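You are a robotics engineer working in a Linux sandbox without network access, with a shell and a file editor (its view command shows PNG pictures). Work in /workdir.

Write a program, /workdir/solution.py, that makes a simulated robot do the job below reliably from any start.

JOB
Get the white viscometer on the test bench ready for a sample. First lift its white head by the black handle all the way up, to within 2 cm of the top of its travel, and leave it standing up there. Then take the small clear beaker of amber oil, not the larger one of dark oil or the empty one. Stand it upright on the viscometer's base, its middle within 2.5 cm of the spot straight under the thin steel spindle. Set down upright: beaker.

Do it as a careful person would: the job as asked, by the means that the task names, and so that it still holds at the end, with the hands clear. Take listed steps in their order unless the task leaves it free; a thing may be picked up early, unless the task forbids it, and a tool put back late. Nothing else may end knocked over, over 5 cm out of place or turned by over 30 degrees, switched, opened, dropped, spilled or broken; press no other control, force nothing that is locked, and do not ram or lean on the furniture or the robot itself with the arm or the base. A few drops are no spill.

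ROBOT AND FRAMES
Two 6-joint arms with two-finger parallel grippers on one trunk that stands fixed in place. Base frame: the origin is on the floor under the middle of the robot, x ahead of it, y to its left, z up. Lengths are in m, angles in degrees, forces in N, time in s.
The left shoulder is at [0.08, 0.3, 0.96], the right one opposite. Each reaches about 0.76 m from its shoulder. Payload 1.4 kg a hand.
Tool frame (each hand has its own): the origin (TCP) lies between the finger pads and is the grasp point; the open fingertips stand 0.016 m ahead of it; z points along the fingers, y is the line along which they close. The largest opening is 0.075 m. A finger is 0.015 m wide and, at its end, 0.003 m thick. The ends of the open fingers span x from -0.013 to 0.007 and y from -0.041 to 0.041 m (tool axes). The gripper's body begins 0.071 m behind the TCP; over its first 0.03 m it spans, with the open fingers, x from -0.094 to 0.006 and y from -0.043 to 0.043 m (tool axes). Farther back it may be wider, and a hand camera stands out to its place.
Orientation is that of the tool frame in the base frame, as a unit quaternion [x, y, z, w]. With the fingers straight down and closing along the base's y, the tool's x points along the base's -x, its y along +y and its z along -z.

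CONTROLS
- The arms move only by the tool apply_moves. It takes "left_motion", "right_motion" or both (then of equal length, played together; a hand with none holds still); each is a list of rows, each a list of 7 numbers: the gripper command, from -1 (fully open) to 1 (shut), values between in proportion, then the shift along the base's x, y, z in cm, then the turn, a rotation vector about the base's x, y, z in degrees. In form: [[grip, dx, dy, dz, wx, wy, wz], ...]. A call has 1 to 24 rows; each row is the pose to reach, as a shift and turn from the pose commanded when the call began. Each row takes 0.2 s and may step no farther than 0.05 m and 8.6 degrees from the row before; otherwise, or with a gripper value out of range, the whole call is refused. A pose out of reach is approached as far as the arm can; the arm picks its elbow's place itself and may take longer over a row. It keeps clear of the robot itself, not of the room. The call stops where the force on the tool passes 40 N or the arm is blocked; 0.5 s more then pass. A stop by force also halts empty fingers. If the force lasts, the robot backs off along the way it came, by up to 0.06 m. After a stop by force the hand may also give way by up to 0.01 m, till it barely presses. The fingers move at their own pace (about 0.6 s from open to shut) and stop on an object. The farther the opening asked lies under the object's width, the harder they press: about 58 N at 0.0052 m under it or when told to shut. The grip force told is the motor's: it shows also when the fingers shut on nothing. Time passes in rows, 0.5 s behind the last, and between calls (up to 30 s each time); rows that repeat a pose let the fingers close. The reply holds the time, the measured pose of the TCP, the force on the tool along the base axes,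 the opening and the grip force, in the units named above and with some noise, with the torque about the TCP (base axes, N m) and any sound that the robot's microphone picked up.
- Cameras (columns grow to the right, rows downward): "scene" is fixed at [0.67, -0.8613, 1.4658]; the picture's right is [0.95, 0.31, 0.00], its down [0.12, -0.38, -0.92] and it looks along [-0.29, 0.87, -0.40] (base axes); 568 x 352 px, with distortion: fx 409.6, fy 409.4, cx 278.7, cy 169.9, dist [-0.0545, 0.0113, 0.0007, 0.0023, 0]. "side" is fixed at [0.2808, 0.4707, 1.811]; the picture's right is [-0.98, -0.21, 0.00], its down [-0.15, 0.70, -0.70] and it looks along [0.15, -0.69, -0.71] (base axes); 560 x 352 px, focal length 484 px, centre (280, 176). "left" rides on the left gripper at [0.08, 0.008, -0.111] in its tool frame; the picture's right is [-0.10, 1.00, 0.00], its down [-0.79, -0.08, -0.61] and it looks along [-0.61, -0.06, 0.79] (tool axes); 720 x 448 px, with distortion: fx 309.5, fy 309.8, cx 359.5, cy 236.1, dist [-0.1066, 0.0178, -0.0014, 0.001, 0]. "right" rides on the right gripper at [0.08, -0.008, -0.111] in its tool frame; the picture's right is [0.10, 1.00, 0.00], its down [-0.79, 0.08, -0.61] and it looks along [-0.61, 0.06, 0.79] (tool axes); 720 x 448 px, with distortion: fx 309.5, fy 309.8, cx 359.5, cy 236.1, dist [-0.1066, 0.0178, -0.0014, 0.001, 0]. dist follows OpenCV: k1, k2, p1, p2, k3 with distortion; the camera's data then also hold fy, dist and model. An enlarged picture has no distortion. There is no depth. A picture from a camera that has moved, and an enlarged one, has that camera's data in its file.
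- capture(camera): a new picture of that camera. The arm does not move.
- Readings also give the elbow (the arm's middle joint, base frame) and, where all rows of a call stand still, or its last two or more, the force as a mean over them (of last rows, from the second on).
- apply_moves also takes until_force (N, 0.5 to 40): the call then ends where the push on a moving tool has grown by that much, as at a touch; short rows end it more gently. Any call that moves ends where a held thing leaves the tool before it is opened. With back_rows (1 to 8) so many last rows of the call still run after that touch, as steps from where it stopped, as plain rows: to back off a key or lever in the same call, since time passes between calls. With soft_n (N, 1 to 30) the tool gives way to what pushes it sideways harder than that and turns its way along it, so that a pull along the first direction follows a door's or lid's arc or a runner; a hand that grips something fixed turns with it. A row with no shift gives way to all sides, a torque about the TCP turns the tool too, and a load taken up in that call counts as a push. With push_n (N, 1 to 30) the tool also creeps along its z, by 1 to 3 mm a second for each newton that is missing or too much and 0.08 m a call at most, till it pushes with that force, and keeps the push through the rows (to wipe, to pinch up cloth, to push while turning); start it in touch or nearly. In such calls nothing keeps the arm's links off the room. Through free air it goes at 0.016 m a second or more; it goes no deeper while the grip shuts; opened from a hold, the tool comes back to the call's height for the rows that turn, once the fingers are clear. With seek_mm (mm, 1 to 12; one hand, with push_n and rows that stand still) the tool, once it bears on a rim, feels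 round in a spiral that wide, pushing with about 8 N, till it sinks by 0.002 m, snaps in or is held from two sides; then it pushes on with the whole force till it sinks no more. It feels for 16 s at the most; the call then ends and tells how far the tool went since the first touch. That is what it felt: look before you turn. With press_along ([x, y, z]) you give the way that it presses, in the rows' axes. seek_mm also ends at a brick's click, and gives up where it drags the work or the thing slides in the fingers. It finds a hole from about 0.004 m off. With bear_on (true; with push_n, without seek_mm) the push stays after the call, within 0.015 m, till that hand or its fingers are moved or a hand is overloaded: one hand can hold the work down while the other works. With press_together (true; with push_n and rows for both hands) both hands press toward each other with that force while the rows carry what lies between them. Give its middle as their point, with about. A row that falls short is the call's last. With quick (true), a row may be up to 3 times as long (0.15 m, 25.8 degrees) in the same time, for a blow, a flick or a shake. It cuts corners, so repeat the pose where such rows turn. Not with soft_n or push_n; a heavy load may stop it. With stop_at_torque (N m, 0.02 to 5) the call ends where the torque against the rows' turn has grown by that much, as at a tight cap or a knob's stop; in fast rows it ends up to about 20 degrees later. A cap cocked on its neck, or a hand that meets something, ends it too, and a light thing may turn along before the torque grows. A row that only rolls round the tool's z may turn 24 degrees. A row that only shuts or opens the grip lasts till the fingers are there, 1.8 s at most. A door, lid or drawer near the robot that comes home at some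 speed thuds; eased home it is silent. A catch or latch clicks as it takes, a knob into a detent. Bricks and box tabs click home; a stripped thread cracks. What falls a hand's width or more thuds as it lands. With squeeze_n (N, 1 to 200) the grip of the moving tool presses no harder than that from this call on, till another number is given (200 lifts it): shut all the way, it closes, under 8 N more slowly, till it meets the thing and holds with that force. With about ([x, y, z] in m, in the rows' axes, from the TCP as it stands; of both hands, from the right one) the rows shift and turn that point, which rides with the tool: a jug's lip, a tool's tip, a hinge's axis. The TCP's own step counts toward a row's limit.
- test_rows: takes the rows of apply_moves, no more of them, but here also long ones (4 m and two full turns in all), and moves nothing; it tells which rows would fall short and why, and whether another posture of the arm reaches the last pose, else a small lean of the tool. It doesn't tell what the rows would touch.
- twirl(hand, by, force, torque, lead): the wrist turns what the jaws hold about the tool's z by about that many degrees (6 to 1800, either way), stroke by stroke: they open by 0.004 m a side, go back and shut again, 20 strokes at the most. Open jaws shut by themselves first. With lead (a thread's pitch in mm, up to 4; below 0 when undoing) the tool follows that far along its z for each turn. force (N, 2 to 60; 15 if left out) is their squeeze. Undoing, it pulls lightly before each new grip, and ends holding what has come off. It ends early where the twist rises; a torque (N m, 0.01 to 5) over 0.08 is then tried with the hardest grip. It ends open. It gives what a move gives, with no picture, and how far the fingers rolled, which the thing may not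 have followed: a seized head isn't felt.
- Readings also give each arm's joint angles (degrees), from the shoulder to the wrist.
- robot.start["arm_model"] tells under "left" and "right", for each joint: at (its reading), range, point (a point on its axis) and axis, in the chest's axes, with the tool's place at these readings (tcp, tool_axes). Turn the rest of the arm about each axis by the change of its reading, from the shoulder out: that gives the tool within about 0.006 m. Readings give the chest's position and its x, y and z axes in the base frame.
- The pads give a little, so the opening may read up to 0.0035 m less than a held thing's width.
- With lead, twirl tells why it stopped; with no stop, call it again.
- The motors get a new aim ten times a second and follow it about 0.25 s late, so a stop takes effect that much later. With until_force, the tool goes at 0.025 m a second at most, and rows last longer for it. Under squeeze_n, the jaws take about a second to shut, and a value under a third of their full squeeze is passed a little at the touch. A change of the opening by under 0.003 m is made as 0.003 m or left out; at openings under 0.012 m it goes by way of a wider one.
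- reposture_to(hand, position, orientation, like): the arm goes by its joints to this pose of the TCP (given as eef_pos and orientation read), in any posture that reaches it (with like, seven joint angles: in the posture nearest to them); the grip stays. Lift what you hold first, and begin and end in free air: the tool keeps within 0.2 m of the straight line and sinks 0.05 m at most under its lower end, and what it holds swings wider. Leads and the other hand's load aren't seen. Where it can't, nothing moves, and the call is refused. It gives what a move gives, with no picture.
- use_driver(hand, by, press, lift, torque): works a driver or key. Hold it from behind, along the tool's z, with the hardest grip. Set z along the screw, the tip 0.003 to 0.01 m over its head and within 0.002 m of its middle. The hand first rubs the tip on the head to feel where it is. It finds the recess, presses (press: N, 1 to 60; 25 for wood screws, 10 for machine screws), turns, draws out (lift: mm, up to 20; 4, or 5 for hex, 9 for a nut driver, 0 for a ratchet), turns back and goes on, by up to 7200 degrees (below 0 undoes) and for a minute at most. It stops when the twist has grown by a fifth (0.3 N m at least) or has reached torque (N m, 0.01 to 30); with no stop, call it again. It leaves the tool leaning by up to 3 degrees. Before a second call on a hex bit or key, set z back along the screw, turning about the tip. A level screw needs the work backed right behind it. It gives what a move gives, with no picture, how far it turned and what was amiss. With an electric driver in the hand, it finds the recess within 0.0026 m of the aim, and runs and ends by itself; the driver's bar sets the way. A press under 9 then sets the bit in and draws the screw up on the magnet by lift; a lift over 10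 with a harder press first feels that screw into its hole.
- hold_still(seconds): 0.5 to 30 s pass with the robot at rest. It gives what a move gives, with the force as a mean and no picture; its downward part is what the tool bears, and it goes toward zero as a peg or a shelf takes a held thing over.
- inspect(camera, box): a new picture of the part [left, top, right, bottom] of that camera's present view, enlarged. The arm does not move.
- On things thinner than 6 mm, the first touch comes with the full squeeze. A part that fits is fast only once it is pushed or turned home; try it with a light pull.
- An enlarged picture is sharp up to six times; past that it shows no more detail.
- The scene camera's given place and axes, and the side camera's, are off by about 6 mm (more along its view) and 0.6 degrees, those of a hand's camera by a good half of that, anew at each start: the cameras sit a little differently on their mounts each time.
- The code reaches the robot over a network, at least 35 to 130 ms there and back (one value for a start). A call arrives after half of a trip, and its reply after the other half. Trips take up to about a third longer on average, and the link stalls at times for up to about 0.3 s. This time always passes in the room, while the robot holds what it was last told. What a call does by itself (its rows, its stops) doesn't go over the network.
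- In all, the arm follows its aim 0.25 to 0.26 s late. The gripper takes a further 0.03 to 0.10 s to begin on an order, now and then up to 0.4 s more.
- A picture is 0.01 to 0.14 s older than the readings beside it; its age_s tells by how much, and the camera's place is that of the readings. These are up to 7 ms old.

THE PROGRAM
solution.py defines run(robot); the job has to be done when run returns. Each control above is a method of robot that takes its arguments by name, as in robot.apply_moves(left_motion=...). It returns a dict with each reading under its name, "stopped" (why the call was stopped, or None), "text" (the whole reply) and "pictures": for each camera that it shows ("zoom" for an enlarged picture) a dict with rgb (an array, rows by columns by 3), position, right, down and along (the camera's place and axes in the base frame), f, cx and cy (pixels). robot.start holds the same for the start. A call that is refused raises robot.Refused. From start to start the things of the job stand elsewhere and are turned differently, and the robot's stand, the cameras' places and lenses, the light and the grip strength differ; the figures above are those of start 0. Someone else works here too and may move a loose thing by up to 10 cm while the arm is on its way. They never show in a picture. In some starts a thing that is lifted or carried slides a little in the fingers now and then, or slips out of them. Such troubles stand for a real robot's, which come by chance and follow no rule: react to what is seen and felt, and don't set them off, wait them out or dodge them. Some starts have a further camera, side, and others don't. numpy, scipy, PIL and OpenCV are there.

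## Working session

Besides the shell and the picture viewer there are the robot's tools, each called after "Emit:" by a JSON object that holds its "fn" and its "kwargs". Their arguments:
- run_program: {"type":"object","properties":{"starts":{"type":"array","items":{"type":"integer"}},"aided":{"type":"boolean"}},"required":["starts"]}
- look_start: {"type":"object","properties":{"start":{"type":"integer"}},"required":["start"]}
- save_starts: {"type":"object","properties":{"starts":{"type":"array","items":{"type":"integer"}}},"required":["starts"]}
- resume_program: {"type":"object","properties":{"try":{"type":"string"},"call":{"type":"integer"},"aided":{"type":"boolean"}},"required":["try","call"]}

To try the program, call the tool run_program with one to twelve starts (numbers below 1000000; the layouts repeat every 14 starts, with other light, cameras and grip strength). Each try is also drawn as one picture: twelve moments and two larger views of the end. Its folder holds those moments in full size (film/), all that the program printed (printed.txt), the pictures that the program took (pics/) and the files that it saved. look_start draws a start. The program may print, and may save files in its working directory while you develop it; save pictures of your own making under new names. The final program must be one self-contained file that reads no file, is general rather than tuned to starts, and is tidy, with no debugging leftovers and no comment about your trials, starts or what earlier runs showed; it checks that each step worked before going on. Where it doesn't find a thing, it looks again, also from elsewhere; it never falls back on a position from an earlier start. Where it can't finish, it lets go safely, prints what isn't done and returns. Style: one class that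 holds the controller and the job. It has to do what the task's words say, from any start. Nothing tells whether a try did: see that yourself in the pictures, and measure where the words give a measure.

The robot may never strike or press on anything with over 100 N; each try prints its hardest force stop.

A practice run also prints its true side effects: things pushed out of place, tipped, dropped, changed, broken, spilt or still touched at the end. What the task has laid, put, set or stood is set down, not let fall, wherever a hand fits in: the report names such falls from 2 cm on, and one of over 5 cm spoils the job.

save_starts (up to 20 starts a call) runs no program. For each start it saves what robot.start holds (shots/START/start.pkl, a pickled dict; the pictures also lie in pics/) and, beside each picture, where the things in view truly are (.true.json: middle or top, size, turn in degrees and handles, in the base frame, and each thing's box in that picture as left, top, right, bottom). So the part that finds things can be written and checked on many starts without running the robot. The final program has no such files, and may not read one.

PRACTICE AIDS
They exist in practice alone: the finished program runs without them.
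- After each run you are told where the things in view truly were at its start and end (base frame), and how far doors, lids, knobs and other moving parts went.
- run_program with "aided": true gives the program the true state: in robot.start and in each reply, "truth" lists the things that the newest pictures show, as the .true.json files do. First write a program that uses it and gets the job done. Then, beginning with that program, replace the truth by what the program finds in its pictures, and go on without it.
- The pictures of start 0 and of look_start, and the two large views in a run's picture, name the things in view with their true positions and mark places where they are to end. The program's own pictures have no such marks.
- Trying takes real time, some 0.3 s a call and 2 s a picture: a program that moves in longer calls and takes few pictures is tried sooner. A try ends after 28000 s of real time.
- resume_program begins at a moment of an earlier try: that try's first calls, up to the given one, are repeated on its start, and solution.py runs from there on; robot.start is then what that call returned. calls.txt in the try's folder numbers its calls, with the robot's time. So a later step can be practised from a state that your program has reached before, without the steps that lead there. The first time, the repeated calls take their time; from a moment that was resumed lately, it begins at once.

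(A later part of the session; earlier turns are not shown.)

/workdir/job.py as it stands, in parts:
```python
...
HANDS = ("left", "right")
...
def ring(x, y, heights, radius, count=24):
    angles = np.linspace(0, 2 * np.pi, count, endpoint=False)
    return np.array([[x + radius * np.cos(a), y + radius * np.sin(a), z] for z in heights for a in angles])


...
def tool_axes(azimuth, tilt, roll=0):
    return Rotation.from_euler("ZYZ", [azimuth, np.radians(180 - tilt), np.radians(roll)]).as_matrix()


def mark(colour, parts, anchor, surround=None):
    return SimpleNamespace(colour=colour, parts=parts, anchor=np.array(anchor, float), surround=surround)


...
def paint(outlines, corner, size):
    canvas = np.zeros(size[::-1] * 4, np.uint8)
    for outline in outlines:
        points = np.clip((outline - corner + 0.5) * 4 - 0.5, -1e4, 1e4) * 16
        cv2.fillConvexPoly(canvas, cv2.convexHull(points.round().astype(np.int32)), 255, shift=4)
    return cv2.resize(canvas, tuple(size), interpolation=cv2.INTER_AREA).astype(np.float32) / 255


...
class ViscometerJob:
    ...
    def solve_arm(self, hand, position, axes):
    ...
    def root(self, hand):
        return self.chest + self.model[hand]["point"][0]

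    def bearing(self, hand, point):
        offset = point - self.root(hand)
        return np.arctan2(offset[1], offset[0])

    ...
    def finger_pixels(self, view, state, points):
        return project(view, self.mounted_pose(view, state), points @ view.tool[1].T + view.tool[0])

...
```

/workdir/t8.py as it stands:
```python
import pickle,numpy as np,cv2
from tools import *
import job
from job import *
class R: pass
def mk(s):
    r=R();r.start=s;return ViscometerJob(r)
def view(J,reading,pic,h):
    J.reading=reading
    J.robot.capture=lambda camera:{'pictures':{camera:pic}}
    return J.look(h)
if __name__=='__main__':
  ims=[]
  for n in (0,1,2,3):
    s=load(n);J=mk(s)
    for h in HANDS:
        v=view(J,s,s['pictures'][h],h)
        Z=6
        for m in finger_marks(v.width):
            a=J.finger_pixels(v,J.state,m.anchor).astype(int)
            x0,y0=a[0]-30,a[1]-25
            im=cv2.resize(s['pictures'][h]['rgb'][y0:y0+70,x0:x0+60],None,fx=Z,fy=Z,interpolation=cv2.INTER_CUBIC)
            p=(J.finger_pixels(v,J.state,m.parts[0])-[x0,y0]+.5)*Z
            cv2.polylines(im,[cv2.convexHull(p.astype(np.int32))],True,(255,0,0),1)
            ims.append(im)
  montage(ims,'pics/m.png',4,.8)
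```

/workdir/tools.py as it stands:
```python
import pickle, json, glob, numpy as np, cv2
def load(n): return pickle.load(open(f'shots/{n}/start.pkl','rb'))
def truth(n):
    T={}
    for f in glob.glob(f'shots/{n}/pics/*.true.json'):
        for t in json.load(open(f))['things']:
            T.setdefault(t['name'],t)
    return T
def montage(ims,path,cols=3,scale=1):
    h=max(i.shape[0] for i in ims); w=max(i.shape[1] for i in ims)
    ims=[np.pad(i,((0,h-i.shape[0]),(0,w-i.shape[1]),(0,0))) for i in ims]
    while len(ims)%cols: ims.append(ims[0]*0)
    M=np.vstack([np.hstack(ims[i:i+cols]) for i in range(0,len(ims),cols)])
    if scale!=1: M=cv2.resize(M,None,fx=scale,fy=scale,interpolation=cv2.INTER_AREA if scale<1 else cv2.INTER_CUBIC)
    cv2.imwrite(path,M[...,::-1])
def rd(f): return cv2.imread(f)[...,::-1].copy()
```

View /workdir/pics/m.png

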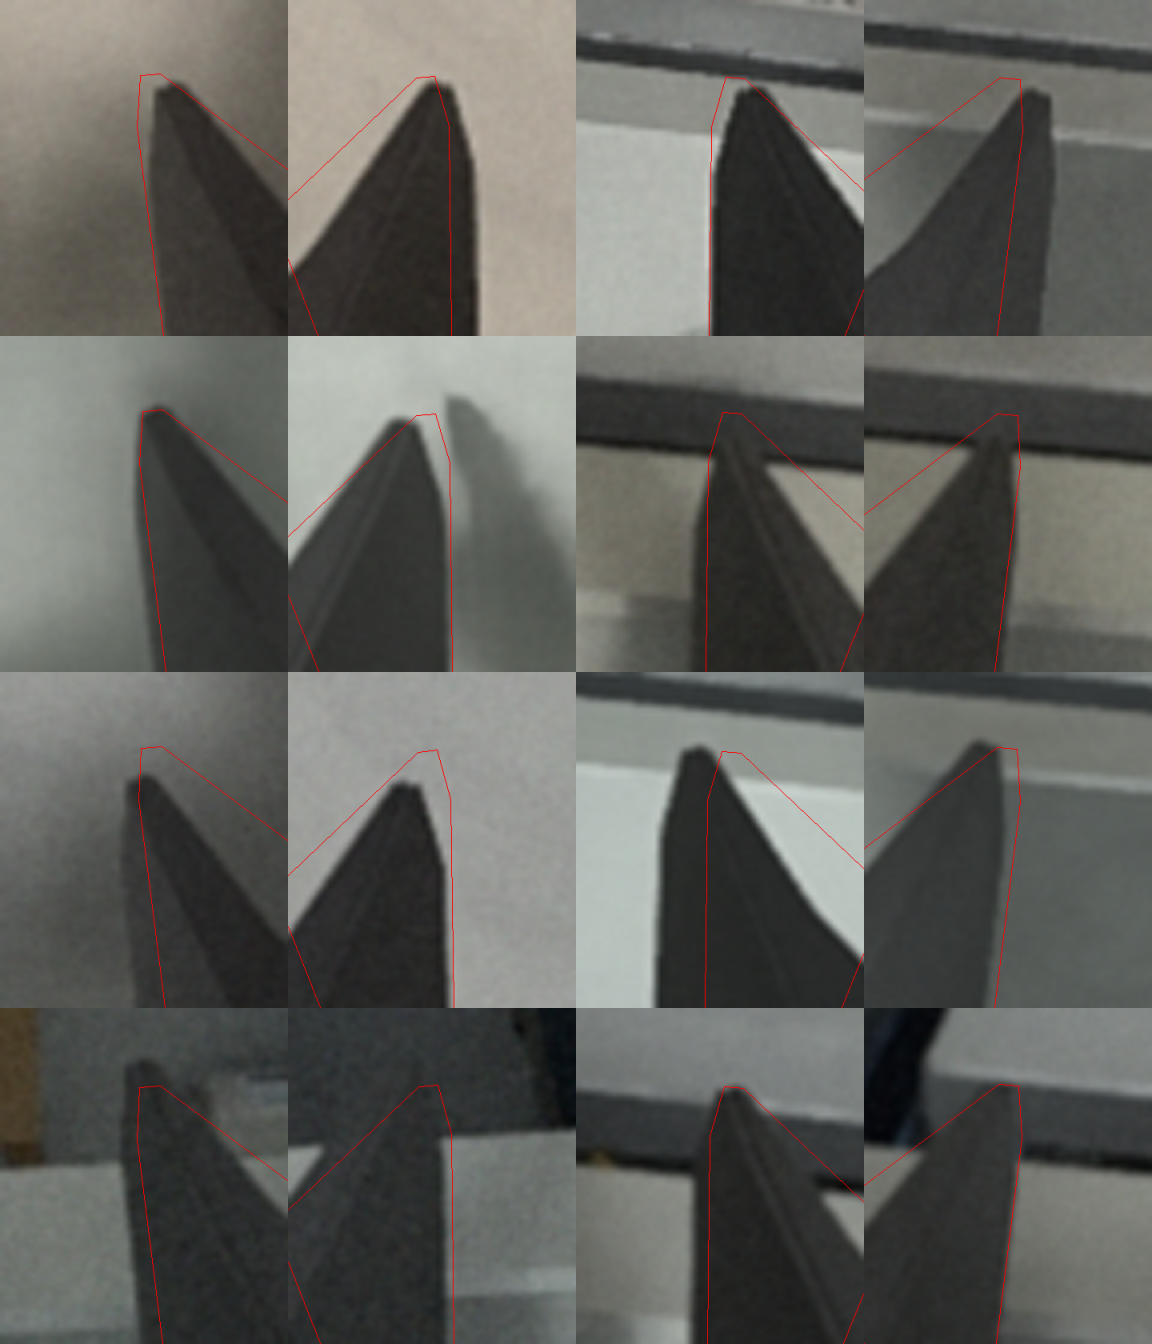

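```bash
cd /workdir; cat > t9.py <<'E'
from t8 import *
from scipy.optimize import minimize
def fm(width,p):
    marks=[]
    a,b,t,c,d,T,zt=p
    for side in (1,-1):
        y=side*width/2
        shape=[(x,y+side*out,z) for z,xs,thick in ((zt,(a,b),t),(-.006,(c,d),T)) for x in xs for out in (0,thick)]
        marks.append(mark('dark',[np.array(shape)],(.003,y,.012),ring(.002,y+side*.001,(.008,.02),.008)))
    return marks
def score(v,m,f,reach=14):
    outlines=[f(p) for p in m.parts];area=[f(m.surround)]
    low=np.floor(area[0].min(0)).astype(int)-4;high=np.ceil(area[0].max(0)).astype(int)+5
    mask=cv2.dilate((paint(area,low,high-low)>0).astype(np.float32),np.ones((3,3)))
    t=cv2.GaussianBlur(paint(outlines,low,high-low),(0,0),.8)
    w=v.maps['dark'][low[1]-reach:high[1]+reach,low[0]-reach:high[0]+reach]
    s=cv2.matchTemplate(w,t,cv2.TM_CCOEFF_NORMED,mask=mask)
    s2=cv2.resize(s,None,fx=4,fy=4,interpolation=cv2.INTER_CUBIC)
    r,c=np.unravel_index(s2.argmax(),s2.shape)
    return s2.max(),(c+.5)/4-.5-reach,(r+.5)/4-.5-reach
D=[]
for n in range(14):
    s=load(n);J=mk(s)
    for h in HANDS:
        v=view(J,s,s['pictures'][h],h);D.append((n,h,J,v))
def allsc(p,sel=None):
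    out=[]
    for i,(n,h,J,v) in enumerate(D):
        for k,m in enumerate(fm(v.width,p)):
            if sel is None or sel[2*i+k]: out.append(score(v,m,lambda P:J.finger_pixels(v,J.state,P)))
    return np.array(out)
p0=np.array([.006,-.002,.002,.006,-.018,.0065,.016])
S=allsc(p0);print(S[:,0].round(2));sel=S[:,0]>.93;print(sel.sum())
f=lambda q:-allsc(np.r_[q/1000,.016],sel)[:,0].mean()
r=minimize(f,p0[:6]*1000,method='Nelder-Mead',options=dict(maxfev=300,initial_simplex=np.vstack([p0[:6]*1000,p0[:6]*1000+np.eye(6)*1.5])))
print(r.x,r.fun)
S=allsc(np.r_[r.x/1000,.016]);np.set_printoptions(suppress=True,linewidth=150)
print(S.reshape(-1,6).round(2))
for k in range(4):
    s=S[k::4];s=s[s[:,0]>.93];print(k,len(s),s.mean(0).round(2),s.std(0).round(2))
E
python3 t9.py
```

```text
[0.86 0.98 0.8  0.78 0.87 0.83 0.62 0.65 0.84 0.98 0.9  0.84 0.78 0.53
 0.69 0.56 0.63 0.59 0.93 0.85 0.84 0.22 0.91 0.56 0.55 0.56 0.87 0.96
 0.59 0.62 0.57 0.4  0.64 0.53 0.82 0.98 0.66 0.57 0.58 0.44 0.61 0.65
 0.81 0.84 0.95 0.3  0.89 0.58 0.9  0.21 0.88 0.57 0.64 0.66 0.79 0.88]
5
[  6.87459956  -4.48932726   2.67496319   7.05679486 -17.81527807
   6.80259536] -0.9874122262001037
[[  0.89   3.38   4.12   1.     3.62   3.38]
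 [  0.83   2.38   4.62   0.85   5.38   8.12]
 [  0.9   -0.38   0.62   0.84  -3.38   3.38]
 [  0.67  -1.38  14.38   0.72  -2.62  13.38]
 [  0.87  -2.88   8.38   1.    -3.12   8.38]
 [  0.94  -8.12   3.12   0.91  -3.62   1.62]
 [  0.77  -2.38  -3.88   0.58  -3.38  14.38]
 [  0.7   -1.38   1.38   0.58  -1.38   1.62]
 [  0.63   4.38  -0.88   0.59  10.62   9.38]
 [  0.97  -4.38  -3.38   0.93  -8.62  -1.88]
 [  0.86   3.38  -8.38   0.12  -0.62  14.38]
 [  0.93  -4.12  -0.62   0.55  -1.62 -11.62]
 [  0.56   6.62  14.38   0.62   4.38 -14.38]
 [  0.91  -7.62  -2.62   0.99  -9.62  -4.38]
 [  0.59  -6.38   2.62   0.67   0.12  11.38]
 [  0.6    8.38 -14.38   0.45 -14.38 -14.38]
 [  0.6    2.38  -8.88   0.58   8.38   8.62]
 [  0.88  -6.62   6.12   1.    -8.62   3.62]
 [  0.62   0.12  10.38   0.61   6.38  14.38]
 [  0.62  10.88 -14.38   0.49 -14.38 -14.38]
 [  0.61   6.62   4.62   0.68   7.38   9.38]
 [  0.87   0.62  -4.38   0.92  -2.38  -2.62]
 [  0.96  -5.38   6.38   0.23  -8.38  11.38]
 [  0.96   8.38   1.38   0.64  -5.38  14.38]
 [  0.91   2.62   2.38   0.19  14.38 -14.38]
 [  0.93  -2.38   2.62   0.62  -9.12  13.12]
 [  0.66   5.12  14.38   0.68   4.62  14.38]
 [  0.85  -0.38  -5.62   0.96  -7.88  -8.38]]
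0 1 [ 0.96 -5.38  6.38] [0. 0. 0.]
1 2 [1.   0.25 5.88] [0.   3.38 2.5 ]
2 4 [ 0.95 -2.06  0.12] [0.01 6.23 2.42]
3 3 [ 0.98 -8.71 -3.04] [0.02 0.72 4.99]
```

```bash
cd /workdir; cut -c1-210 runs/004_start3/printed.txt | tail -45; cat runs/009_start3/printed.txt | cut -c1-300; python3 - <<'E'
import pickle
L=pickle.load(open('/workdir/runs/004_start3/log.pkl','rb'))
for i,(k,kw,o) in enumerate(L):
    if k=='apply_moves' and i>38:
        m=kw.get('left_motion');print(i,len(m),[round(x,2) for x in m[-1]],o['left_eef_pos'],o['left_force'])
E
```

```text
15 see h6 False (8, np.float64(1.5)) [-0.6 -0.   0.6  0.7 -1.3 -0.3] [1.  1.4 0.5]
15 pre [0.56   0.0626 1.055 ] F [-5.4, 1.5, 1.5] w 0.0551 q [24.2, 17.0, 0.0, 119.1, -42.2, 100.3, 91.0]
19 see h0 False (7, np.float64(1.2)) [-0.7  0.   0.7  0.5 -1.3  0.1] [1.1 1.5 0.5]
19 in [0.6212 0.0499 1.0489] F [-1.8, 0.5, -0.1] w 0.0551 q [22.7, 29.1, 0.0, 102.5, -37.6, 98.9, 91.1]
20 shut [0.621  0.05   1.0485] F [-1.4, -1.0, 0.8] w 0.009 q [22.6, 29.1, 0.0, 102.5, -37.5, 98.5, 91.4]
21 lift 0.020 0.001 [0.6211 0.0497 1.0496] F [-5.3, 2.9, -5.4] w 0.009 q [22.5, 28.4, 0.0, 101.2, -33.3, 98.3, 92.2]
22 lift 0.040 0.002 [0.6212 0.0489 1.05  ] F [-0.6, 0.7, -7.0] w 0.009 q [22.5, 27.7, 0.0, 99.4, -28.0, 98.1, 93.0]
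23 lift 0.060 0.002 [0.6213 0.0488 1.0508] F [-1.2, 0.5, -9.9] w 0.0092 q [22.5, 27.2, 0.0, 97.1, -22.3, 97.8, 93.9]
24 lift 0.080 0.002 [0.6216 0.0487 1.0511] F [-0.4, 0.6, -10.9] w 0.0092 q [22.4, 27.0, 0.0, 94.5, -16.5, 97.3, 94.6]
25 lift 0.100 0.003 [0.6215 0.0485 1.052 ] F [-0.9, 0.9, -13.0] w 0.0095 q [22.3, 26.9, 0.0, 91.6, -10.6, 96.9, 95.2]
26 lift 0.110 0.006 [0.6214 0.0483 1.0549] F [-3.0, 0.8, -14.2] w 0.0095 q [22.3, 26.9, 0.0, 89.9, -7.7, 96.9, 95.4]
  ! 27 stopped in row 2 (left hand): the arm was blocked (hand on something outside); the commanded pose is now the measured one []
27 lift 0.120 0.006 [0.6212 0.0479 1.0546] F [1.8, -0.5, -1.5] w 0.0095 q [22.2, 27.1, 0.0, 88.2, -4.4, 96.3, 96.5]
28 see top False (8, np.float64(1.3)) [-0.8  0.   0.6  0.6 -1.1 -0.1] [1.1 1.5 0.5]
30 relax [0.6231 0.0498 1.0439] F [-14.8, 6.6, 8.7] w 0.0092 q [22.1, 28.1, 0.0, 97.2, -23.0, 96.5, 94.4]
31 open [0.624  0.0476 1.0229] F [-8.5, 3.2, 5.5] w 0.0546 q [22.2, 29.9, 0.0, 97.3, -22.6, 96.3, 95.1]
36 see back8 False (6, np.float64(0.5)) [-0.8  0.   0.6  0.6 -1.2  0. ] [1.1 1.5 0.4]
38 see back14 False (8, np.float64(0.6)) [-0.8 -0.   0.7  0.6 -1.2 -0.1] [1.2 1.5 0.5]
40 see b13 True (8, np.float64(1.7)) [-0.9  0.1  0.4  0.1 -1.3 -0.1] [ 0.8  1.7 -0.2]
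42 see b0.13 False (5, np.float64(1.2)) [-0.9  0.2  0.5  0.2 -1.5 -0.1] [ 0.8  1.6 -0.2]
42 pre [0.3536 0.1848 0.9807] F [4.1, -0.9, 3.5] w 0.0746 q [22.4, -36.9, 0.0, 154.8, -8.2, 91.8, -0.1]
44 see b0.10 False None [-0.9  0.2  0.5  0.2 -1.5 -0.1] [ 0.8  1.6 -0.2]
44 pre [0.3809 0.1772 0.9369] F [0.0, -2.1, 3.7] w 0.0746 q [21.8, -20.4, 0.0, 160.1, -31.4, 91.4, -0.2]
47 see b0.06 True None [-0.9  0.3  0.4  0.2 -1.5 -0.1] [ 0.8  1.8 -0.5]
47 pre [0.4183 0.1613 0.9264] F [-2.3, 0.5, -0.9] w 0.0746 q [21.9, -7.1, 0.0, 152.8, -36.3, 91.3, 0.2]
50 see b0 False None [-0.9  0.3  0.4  0.2 -1.5 -0.1] [ 0.8  1.8 -0.5]
50 in [0.4726 0.1412 0.925 ] F [-3.4, 0.3, -1.1] w 0.0746 q [21.9, 5.9, 0.0, 140.8, -37.8, 91.4, 0.1]
51 shut [0.4727 0.1411 0.9252] F [-3.9, 1.5, 0.7] w 0.0661 q [21.9, 5.9, 0.0, 140.8, -37.8, 91.4, 0.1]
52 see held False None [-0.9  0.3  0.4  0.2 -1.5 -0.1] [ 0.8  1.8 -0.5]
56 up [0.4744 0.1396 0.9532] F [1.2, -1.0, -4.2] w 0.0661 q [22.0, 1.6, 0.0, 137.0, -29.5, 91.4, 0.2]
57 see up False None [-0.9  0.3  0.4  0.2 -1.5 -0.1] [ 0.8  1.8 -0.5]
59 carry [0.6052 0.0502 0.9535] F [-4.4, 2.7, -0.3] w 0.0661 q [25.4, 31.8, 0.0, 96.6, -19.7, 91.3, 0.2]
60 see c-0.085 False None [-0.9  0.3  0.4  0.2 -1.5 -0.1] [ 0.8  1.8 -0.5]
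  ! 61 stopped in row 5 (left hand): the force on the tool passed its limit at 40 N (the readings are from after the stop); the commanded pose is now the measured one []
61 carry [0.6387 0.0466 0.9515] F [-0.6, -0.3, 0.0] w 0.0661 q [24.5, 38.6, 0.0, 85.3, -14.6, 91.3, 0.1]
62 see c-0.005 False None [-0.9  0.3  0.4  0.2 -1.5 -0.1] [ 0.8  1.8 -0.5]
64 down [0.6388 0.0467 0.9507] F [-1.7, -0.3, 2.8] w 0.0661 q [24.4, 38.7, 0.0, 85.4, -14.7, 91.3, 0.1]
65 down [0.6387 0.0471 0.9493] F [-2.2, 0.8, 2.3] w 0.0661 q [24.4, 38.7, 0.0, 85.9, -15.5, 91.3, 0.0]
66 down [0.6391 0.0466 0.9485] F [-2.0, 0.1, 2.4] w 0.0661 q [24.5, 38.8, 0.0, 86.3, -16.6, 91.3, 0.0]
67 down [0.6402 0.0455 0.9483] F [-3.7, 1.1, 2.8] w 0.0661 q [24.5, 39.0, 0.0, 86.7, -17.8, 91.4, 0.0]
68 down [0.6413 0.0453 0.9483] F [-4.1, 1.3, 4.0] w 0.0661 q [24.5, 39.2, 0.0, 87.0, -19.2, 91.4, 0.0]
69 see down False None [-0.9  0.3  0.4  0.2 -1.5 -0.1] [ 0.8  1.8 -0.5]
70 open [0.6411 0.0447 0.9498] F [-2.3, 1.0, -0.1] w 0.075 q [24.6, 39.1, 0.0, 87.0, -19.1, 91.4, 0.0]
74 see out False None [-0.9  0.3  0.4  0.2 -1.5 -0.1] [ 0.8  1.8 -0.5]
77 see end False (7, np.float64(0.5)) [-0.7  0.2  0.4  0.  -1.5 -0.2] [ 0.8  1.9 -0.5]
(0.103, 0.0)[-0.     0.     0.103] 29.6 [0.6218, 0.047, 1.1615] el -4.7 [0.9, 0.1, 3.6] [0.03, 0.38, 0.06] 0.0088 [22.4, 22.4, 0.0, 86.8, -14.5, 98.3, 92.1]  False
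39 16 [-1.0, -12.91, 10.04, -7.24, 91.26, 17.26, -52.86] [0.3521, 0.1837, 1.067] [-1.2, 0.2, -2.3]
41 6 [-1.0, 0.17, 0.15, -8.27, -13.92, -36.72, 0.14] [0.3553, 0.1836, 0.9866] [4.1, -0.9, 3.5]
43 2 [-1.0, 2.79, -0.94, -4.61, -0.58, -0.59, 0.35] [0.3832, 0.1753, 0.9425] [0.0, -2.1, 3.7]
45 2 [-1.0, 3.73, -1.62, -0.9, 0.16, 0.96, 0.11] [0.4172, 0.1603, 0.9271] [-4.1, 2.6, 1.3]
46 1 [-1.0, 0.27, -0.1, 0.51, -0.37, -0.54, 0.12] [0.4203, 0.1588, 0.932] [-2.3, 0.5, -0.9]
48 5 [-1.0, 5.37, -2.14, -0.22, -0.01, -0.36, 0.0] [0.4735, 0.1389, 0.9313] [-4.6, 2.1, 0.0]
49 1 [-1.0, 0.04, -0.12, -0.12, 0.02, 0.12, -0.26] [0.4743, 0.1379, 0.9309] [-3.4, 0.3, -1.1]
51 2 [1.0, 0, 0, 0, 0, 0, 0] [0.4744, 0.1378, 0.9311] [-3.9, 1.5, 0.7]
53 3 [1.0, 0.12, -0.1, 2.69, 0.18, 0.19, 0.07] [0.4682, 0.1396, 0.9344] [-1.2, 0.8, -6.2]
54 2 [1.0, 0.59, -0.23, 1.88, -1.08, -2.91, 0.03] [0.4736, 0.1369, 0.9499] [-0.4, 0.9, -5.2]
55 1 [1.0, 0.16, -0.01, 0.64, -0.5, -1.28, 0.13] [0.4756, 0.1364, 0.955] [0.3, 0.8, -4.7]
56 1 [1.0, -0.0, 0.03, 0.24, -0.36, -0.56, -0.21] [0.4758, 0.1364, 0.9592] [1.2, -1.0, -4.2]
58 11 [1.0, 12.93, -9.18, -0.04, 0.04, -0.05, -3.5] [0.6069, 0.0452, 0.9673] [-6.2, 3.7, -1.9]
59 1 [1.0, -0.14, -0.05, -0.68, 0.7, 1.41, -0.25] [0.6051, 0.0449, 0.9604] [-4.4, 2.7, -0.3]
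61 6 [1.0, 7.95, -0.12, -0.11, 0.38, 0.26, 2.99] [0.6384, 0.0409, 0.9586] [-0.6, -0.3, 0.0]
64 1 [1.0, -0.0, -0.0, -0.5, 0.0, 0.0, 0.0] [0.6385, 0.041, 0.9578] [-1.7, -0.3, 2.8]
65 1 [1.0, -0.0, -0.0, -0.5, 0.0, 0.0, 0.0] [0.6384, 0.0414, 0.9564] [-2.2, 0.8, 2.3]
66 1 [1.0, -0.0, -0.0, -0.5, 0.0, 0.0, 0.0] [0.6388, 0.0409, 0.9556] [-2.0, 0.1, 2.4]
67 1 [1.0, -0.0, -0.0, -0.5, 0.0, 0.0, 0.0] [0.6399, 0.0397, 0.9554] [-3.7, 1.1, 2.8]
68 1 [1.0, -0.0, -0.0, -0.5, 0.0, 0.0, 0.0] [0.6409, 0.0395, 0.9554] [-4.1, 1.3, 4.0]
70 2 [-1.0, 0, 0, 0, 0, 0, 0] [0.6407, 0.0389, 0.9569] [-2.3, 1.0, -0.1]
71 4 [-1.0, -2.53, 3.38, 1.73, 0.75, 1.9, 1.9] [0.6149, 0.0723, 0.9492] [5.1, -2.7, -1.4]
72 2 [-1.0, 0.04, 0.03, 2.0, -0.54, -1.22, 0.13] [0.6124, 0.0748, 0.9603] [-0.1, 1.2, -3.2]
73 1 [-1.0, 0.24, -0.17, 1.11, -0.63, -1.26, 0.07] [0.6143, 0.0729, 0.9706] [6.8, -2.1, -1.8]
75 7 [-1.0, -14.68, 6.29, 10.0, 15.27, 36.3, 0.13] [0.468, 0.1367, 1.0854] [-6.4, 3.3, -6.7]
76 1 [-1.0, -0.04, -0.07, -1.18, 0.67, 1.33, 0.04] [0.4681, 0.1367, 1.0773] [3.0, -1.8, 3.3]
```

```bash
cd /workdir; cat > t10.py <<'E'
from t8 import *
J=mk(load(0))
for z,t in((.2,30),(.15,40),(.12,50),(.10,60),(.12,70),(.07,70),(.064,70),(.095,70)):
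    ok=[r for r in np.arange(.1,.8,.005) if J.solve_arm('left',np.array([.06+r,.3,.86+z]),tool_axes(0,t))[1]]
    print(z,t,round(min(ok),3),round(max(ok),3),len(ok))
for n in range(14):
    T=truth(n);sp=np.array(T['viscometer pad']['top']);b=np.array(T['fresh oil beaker']['centre'])
    print(n,[ (round(np.linalg.norm((sp-J.root(h))[:2]),3),round(np.linalg.norm((b-J.root(h))[:2]),3),round(np.degrees(J.bearing(h,b)))) for h in HANDS])
E
python3 t10.py
```

```text
0.2 30 0.1 0.49 79
0.15 40 0.1 0.58 97
0.12 50 0.1 0.64 109
0.1 60 0.155 0.69 108
0.12 70 0.19 0.72 107
0.07 70 0.21 0.73 105
0.064 70 0.26 0.735 96
0.095 70 0.2 0.725 106
0 [(np.float64(0.729), np.float64(0.553), -37), (np.float64(0.539), np.float64(0.517), 31)]
1 [(np.float64(0.664), np.float64(0.472), -43), (np.float64(0.566), np.float64(0.443), 39)]
2 [(np.float64(0.729), np.float64(0.471), -34), (np.float64(0.539), np.float64(0.513), 41)]
3 [(np.float64(0.678), np.float64(0.444), -21), (np.float64(0.721), np.float64(0.604), 47)]
4 [(np.float64(0.765), np.float64(0.62), -21), (np.float64(0.724), np.float64(0.694), 33)]
5 [(np.float64(0.632), np.float64(0.383), -12), (np.float64(0.677), np.float64(0.64), 54)]
6 [(np.float64(0.765), np.float64(0.526), -29), (np.float64(0.724), np.float64(0.574), 37)]
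7 [(np.float64(0.765), np.float64(0.557), -35), (np.float64(0.724), np.float64(0.54), 32)]
8 [(np.float64(0.765), np.float64(0.564), -27), (np.float64(0.724), np.float64(0.606), 34)]
9 [(np.float64(0.765), np.float64(0.558), -21), (np.float64(0.724), np.float64(0.657), 38)]
10 [(np.float64(0.765), np.float64(0.658), -32), (np.float64(0.724), np.float64(0.611), 24)]
11 [(np.float64(0.632), np.float64(0.403), 2), (np.float64(0.677), np.float64(0.733), 57)]
12 [(np.float64(0.724), np.float64(0.575), -28), (np.float64(0.765), np.float64(0.606), 33)]
13 [(np.float64(0.765), np.float64(0.49), -21), (np.float64(0.724), np.float64(0.621), 43)]
```

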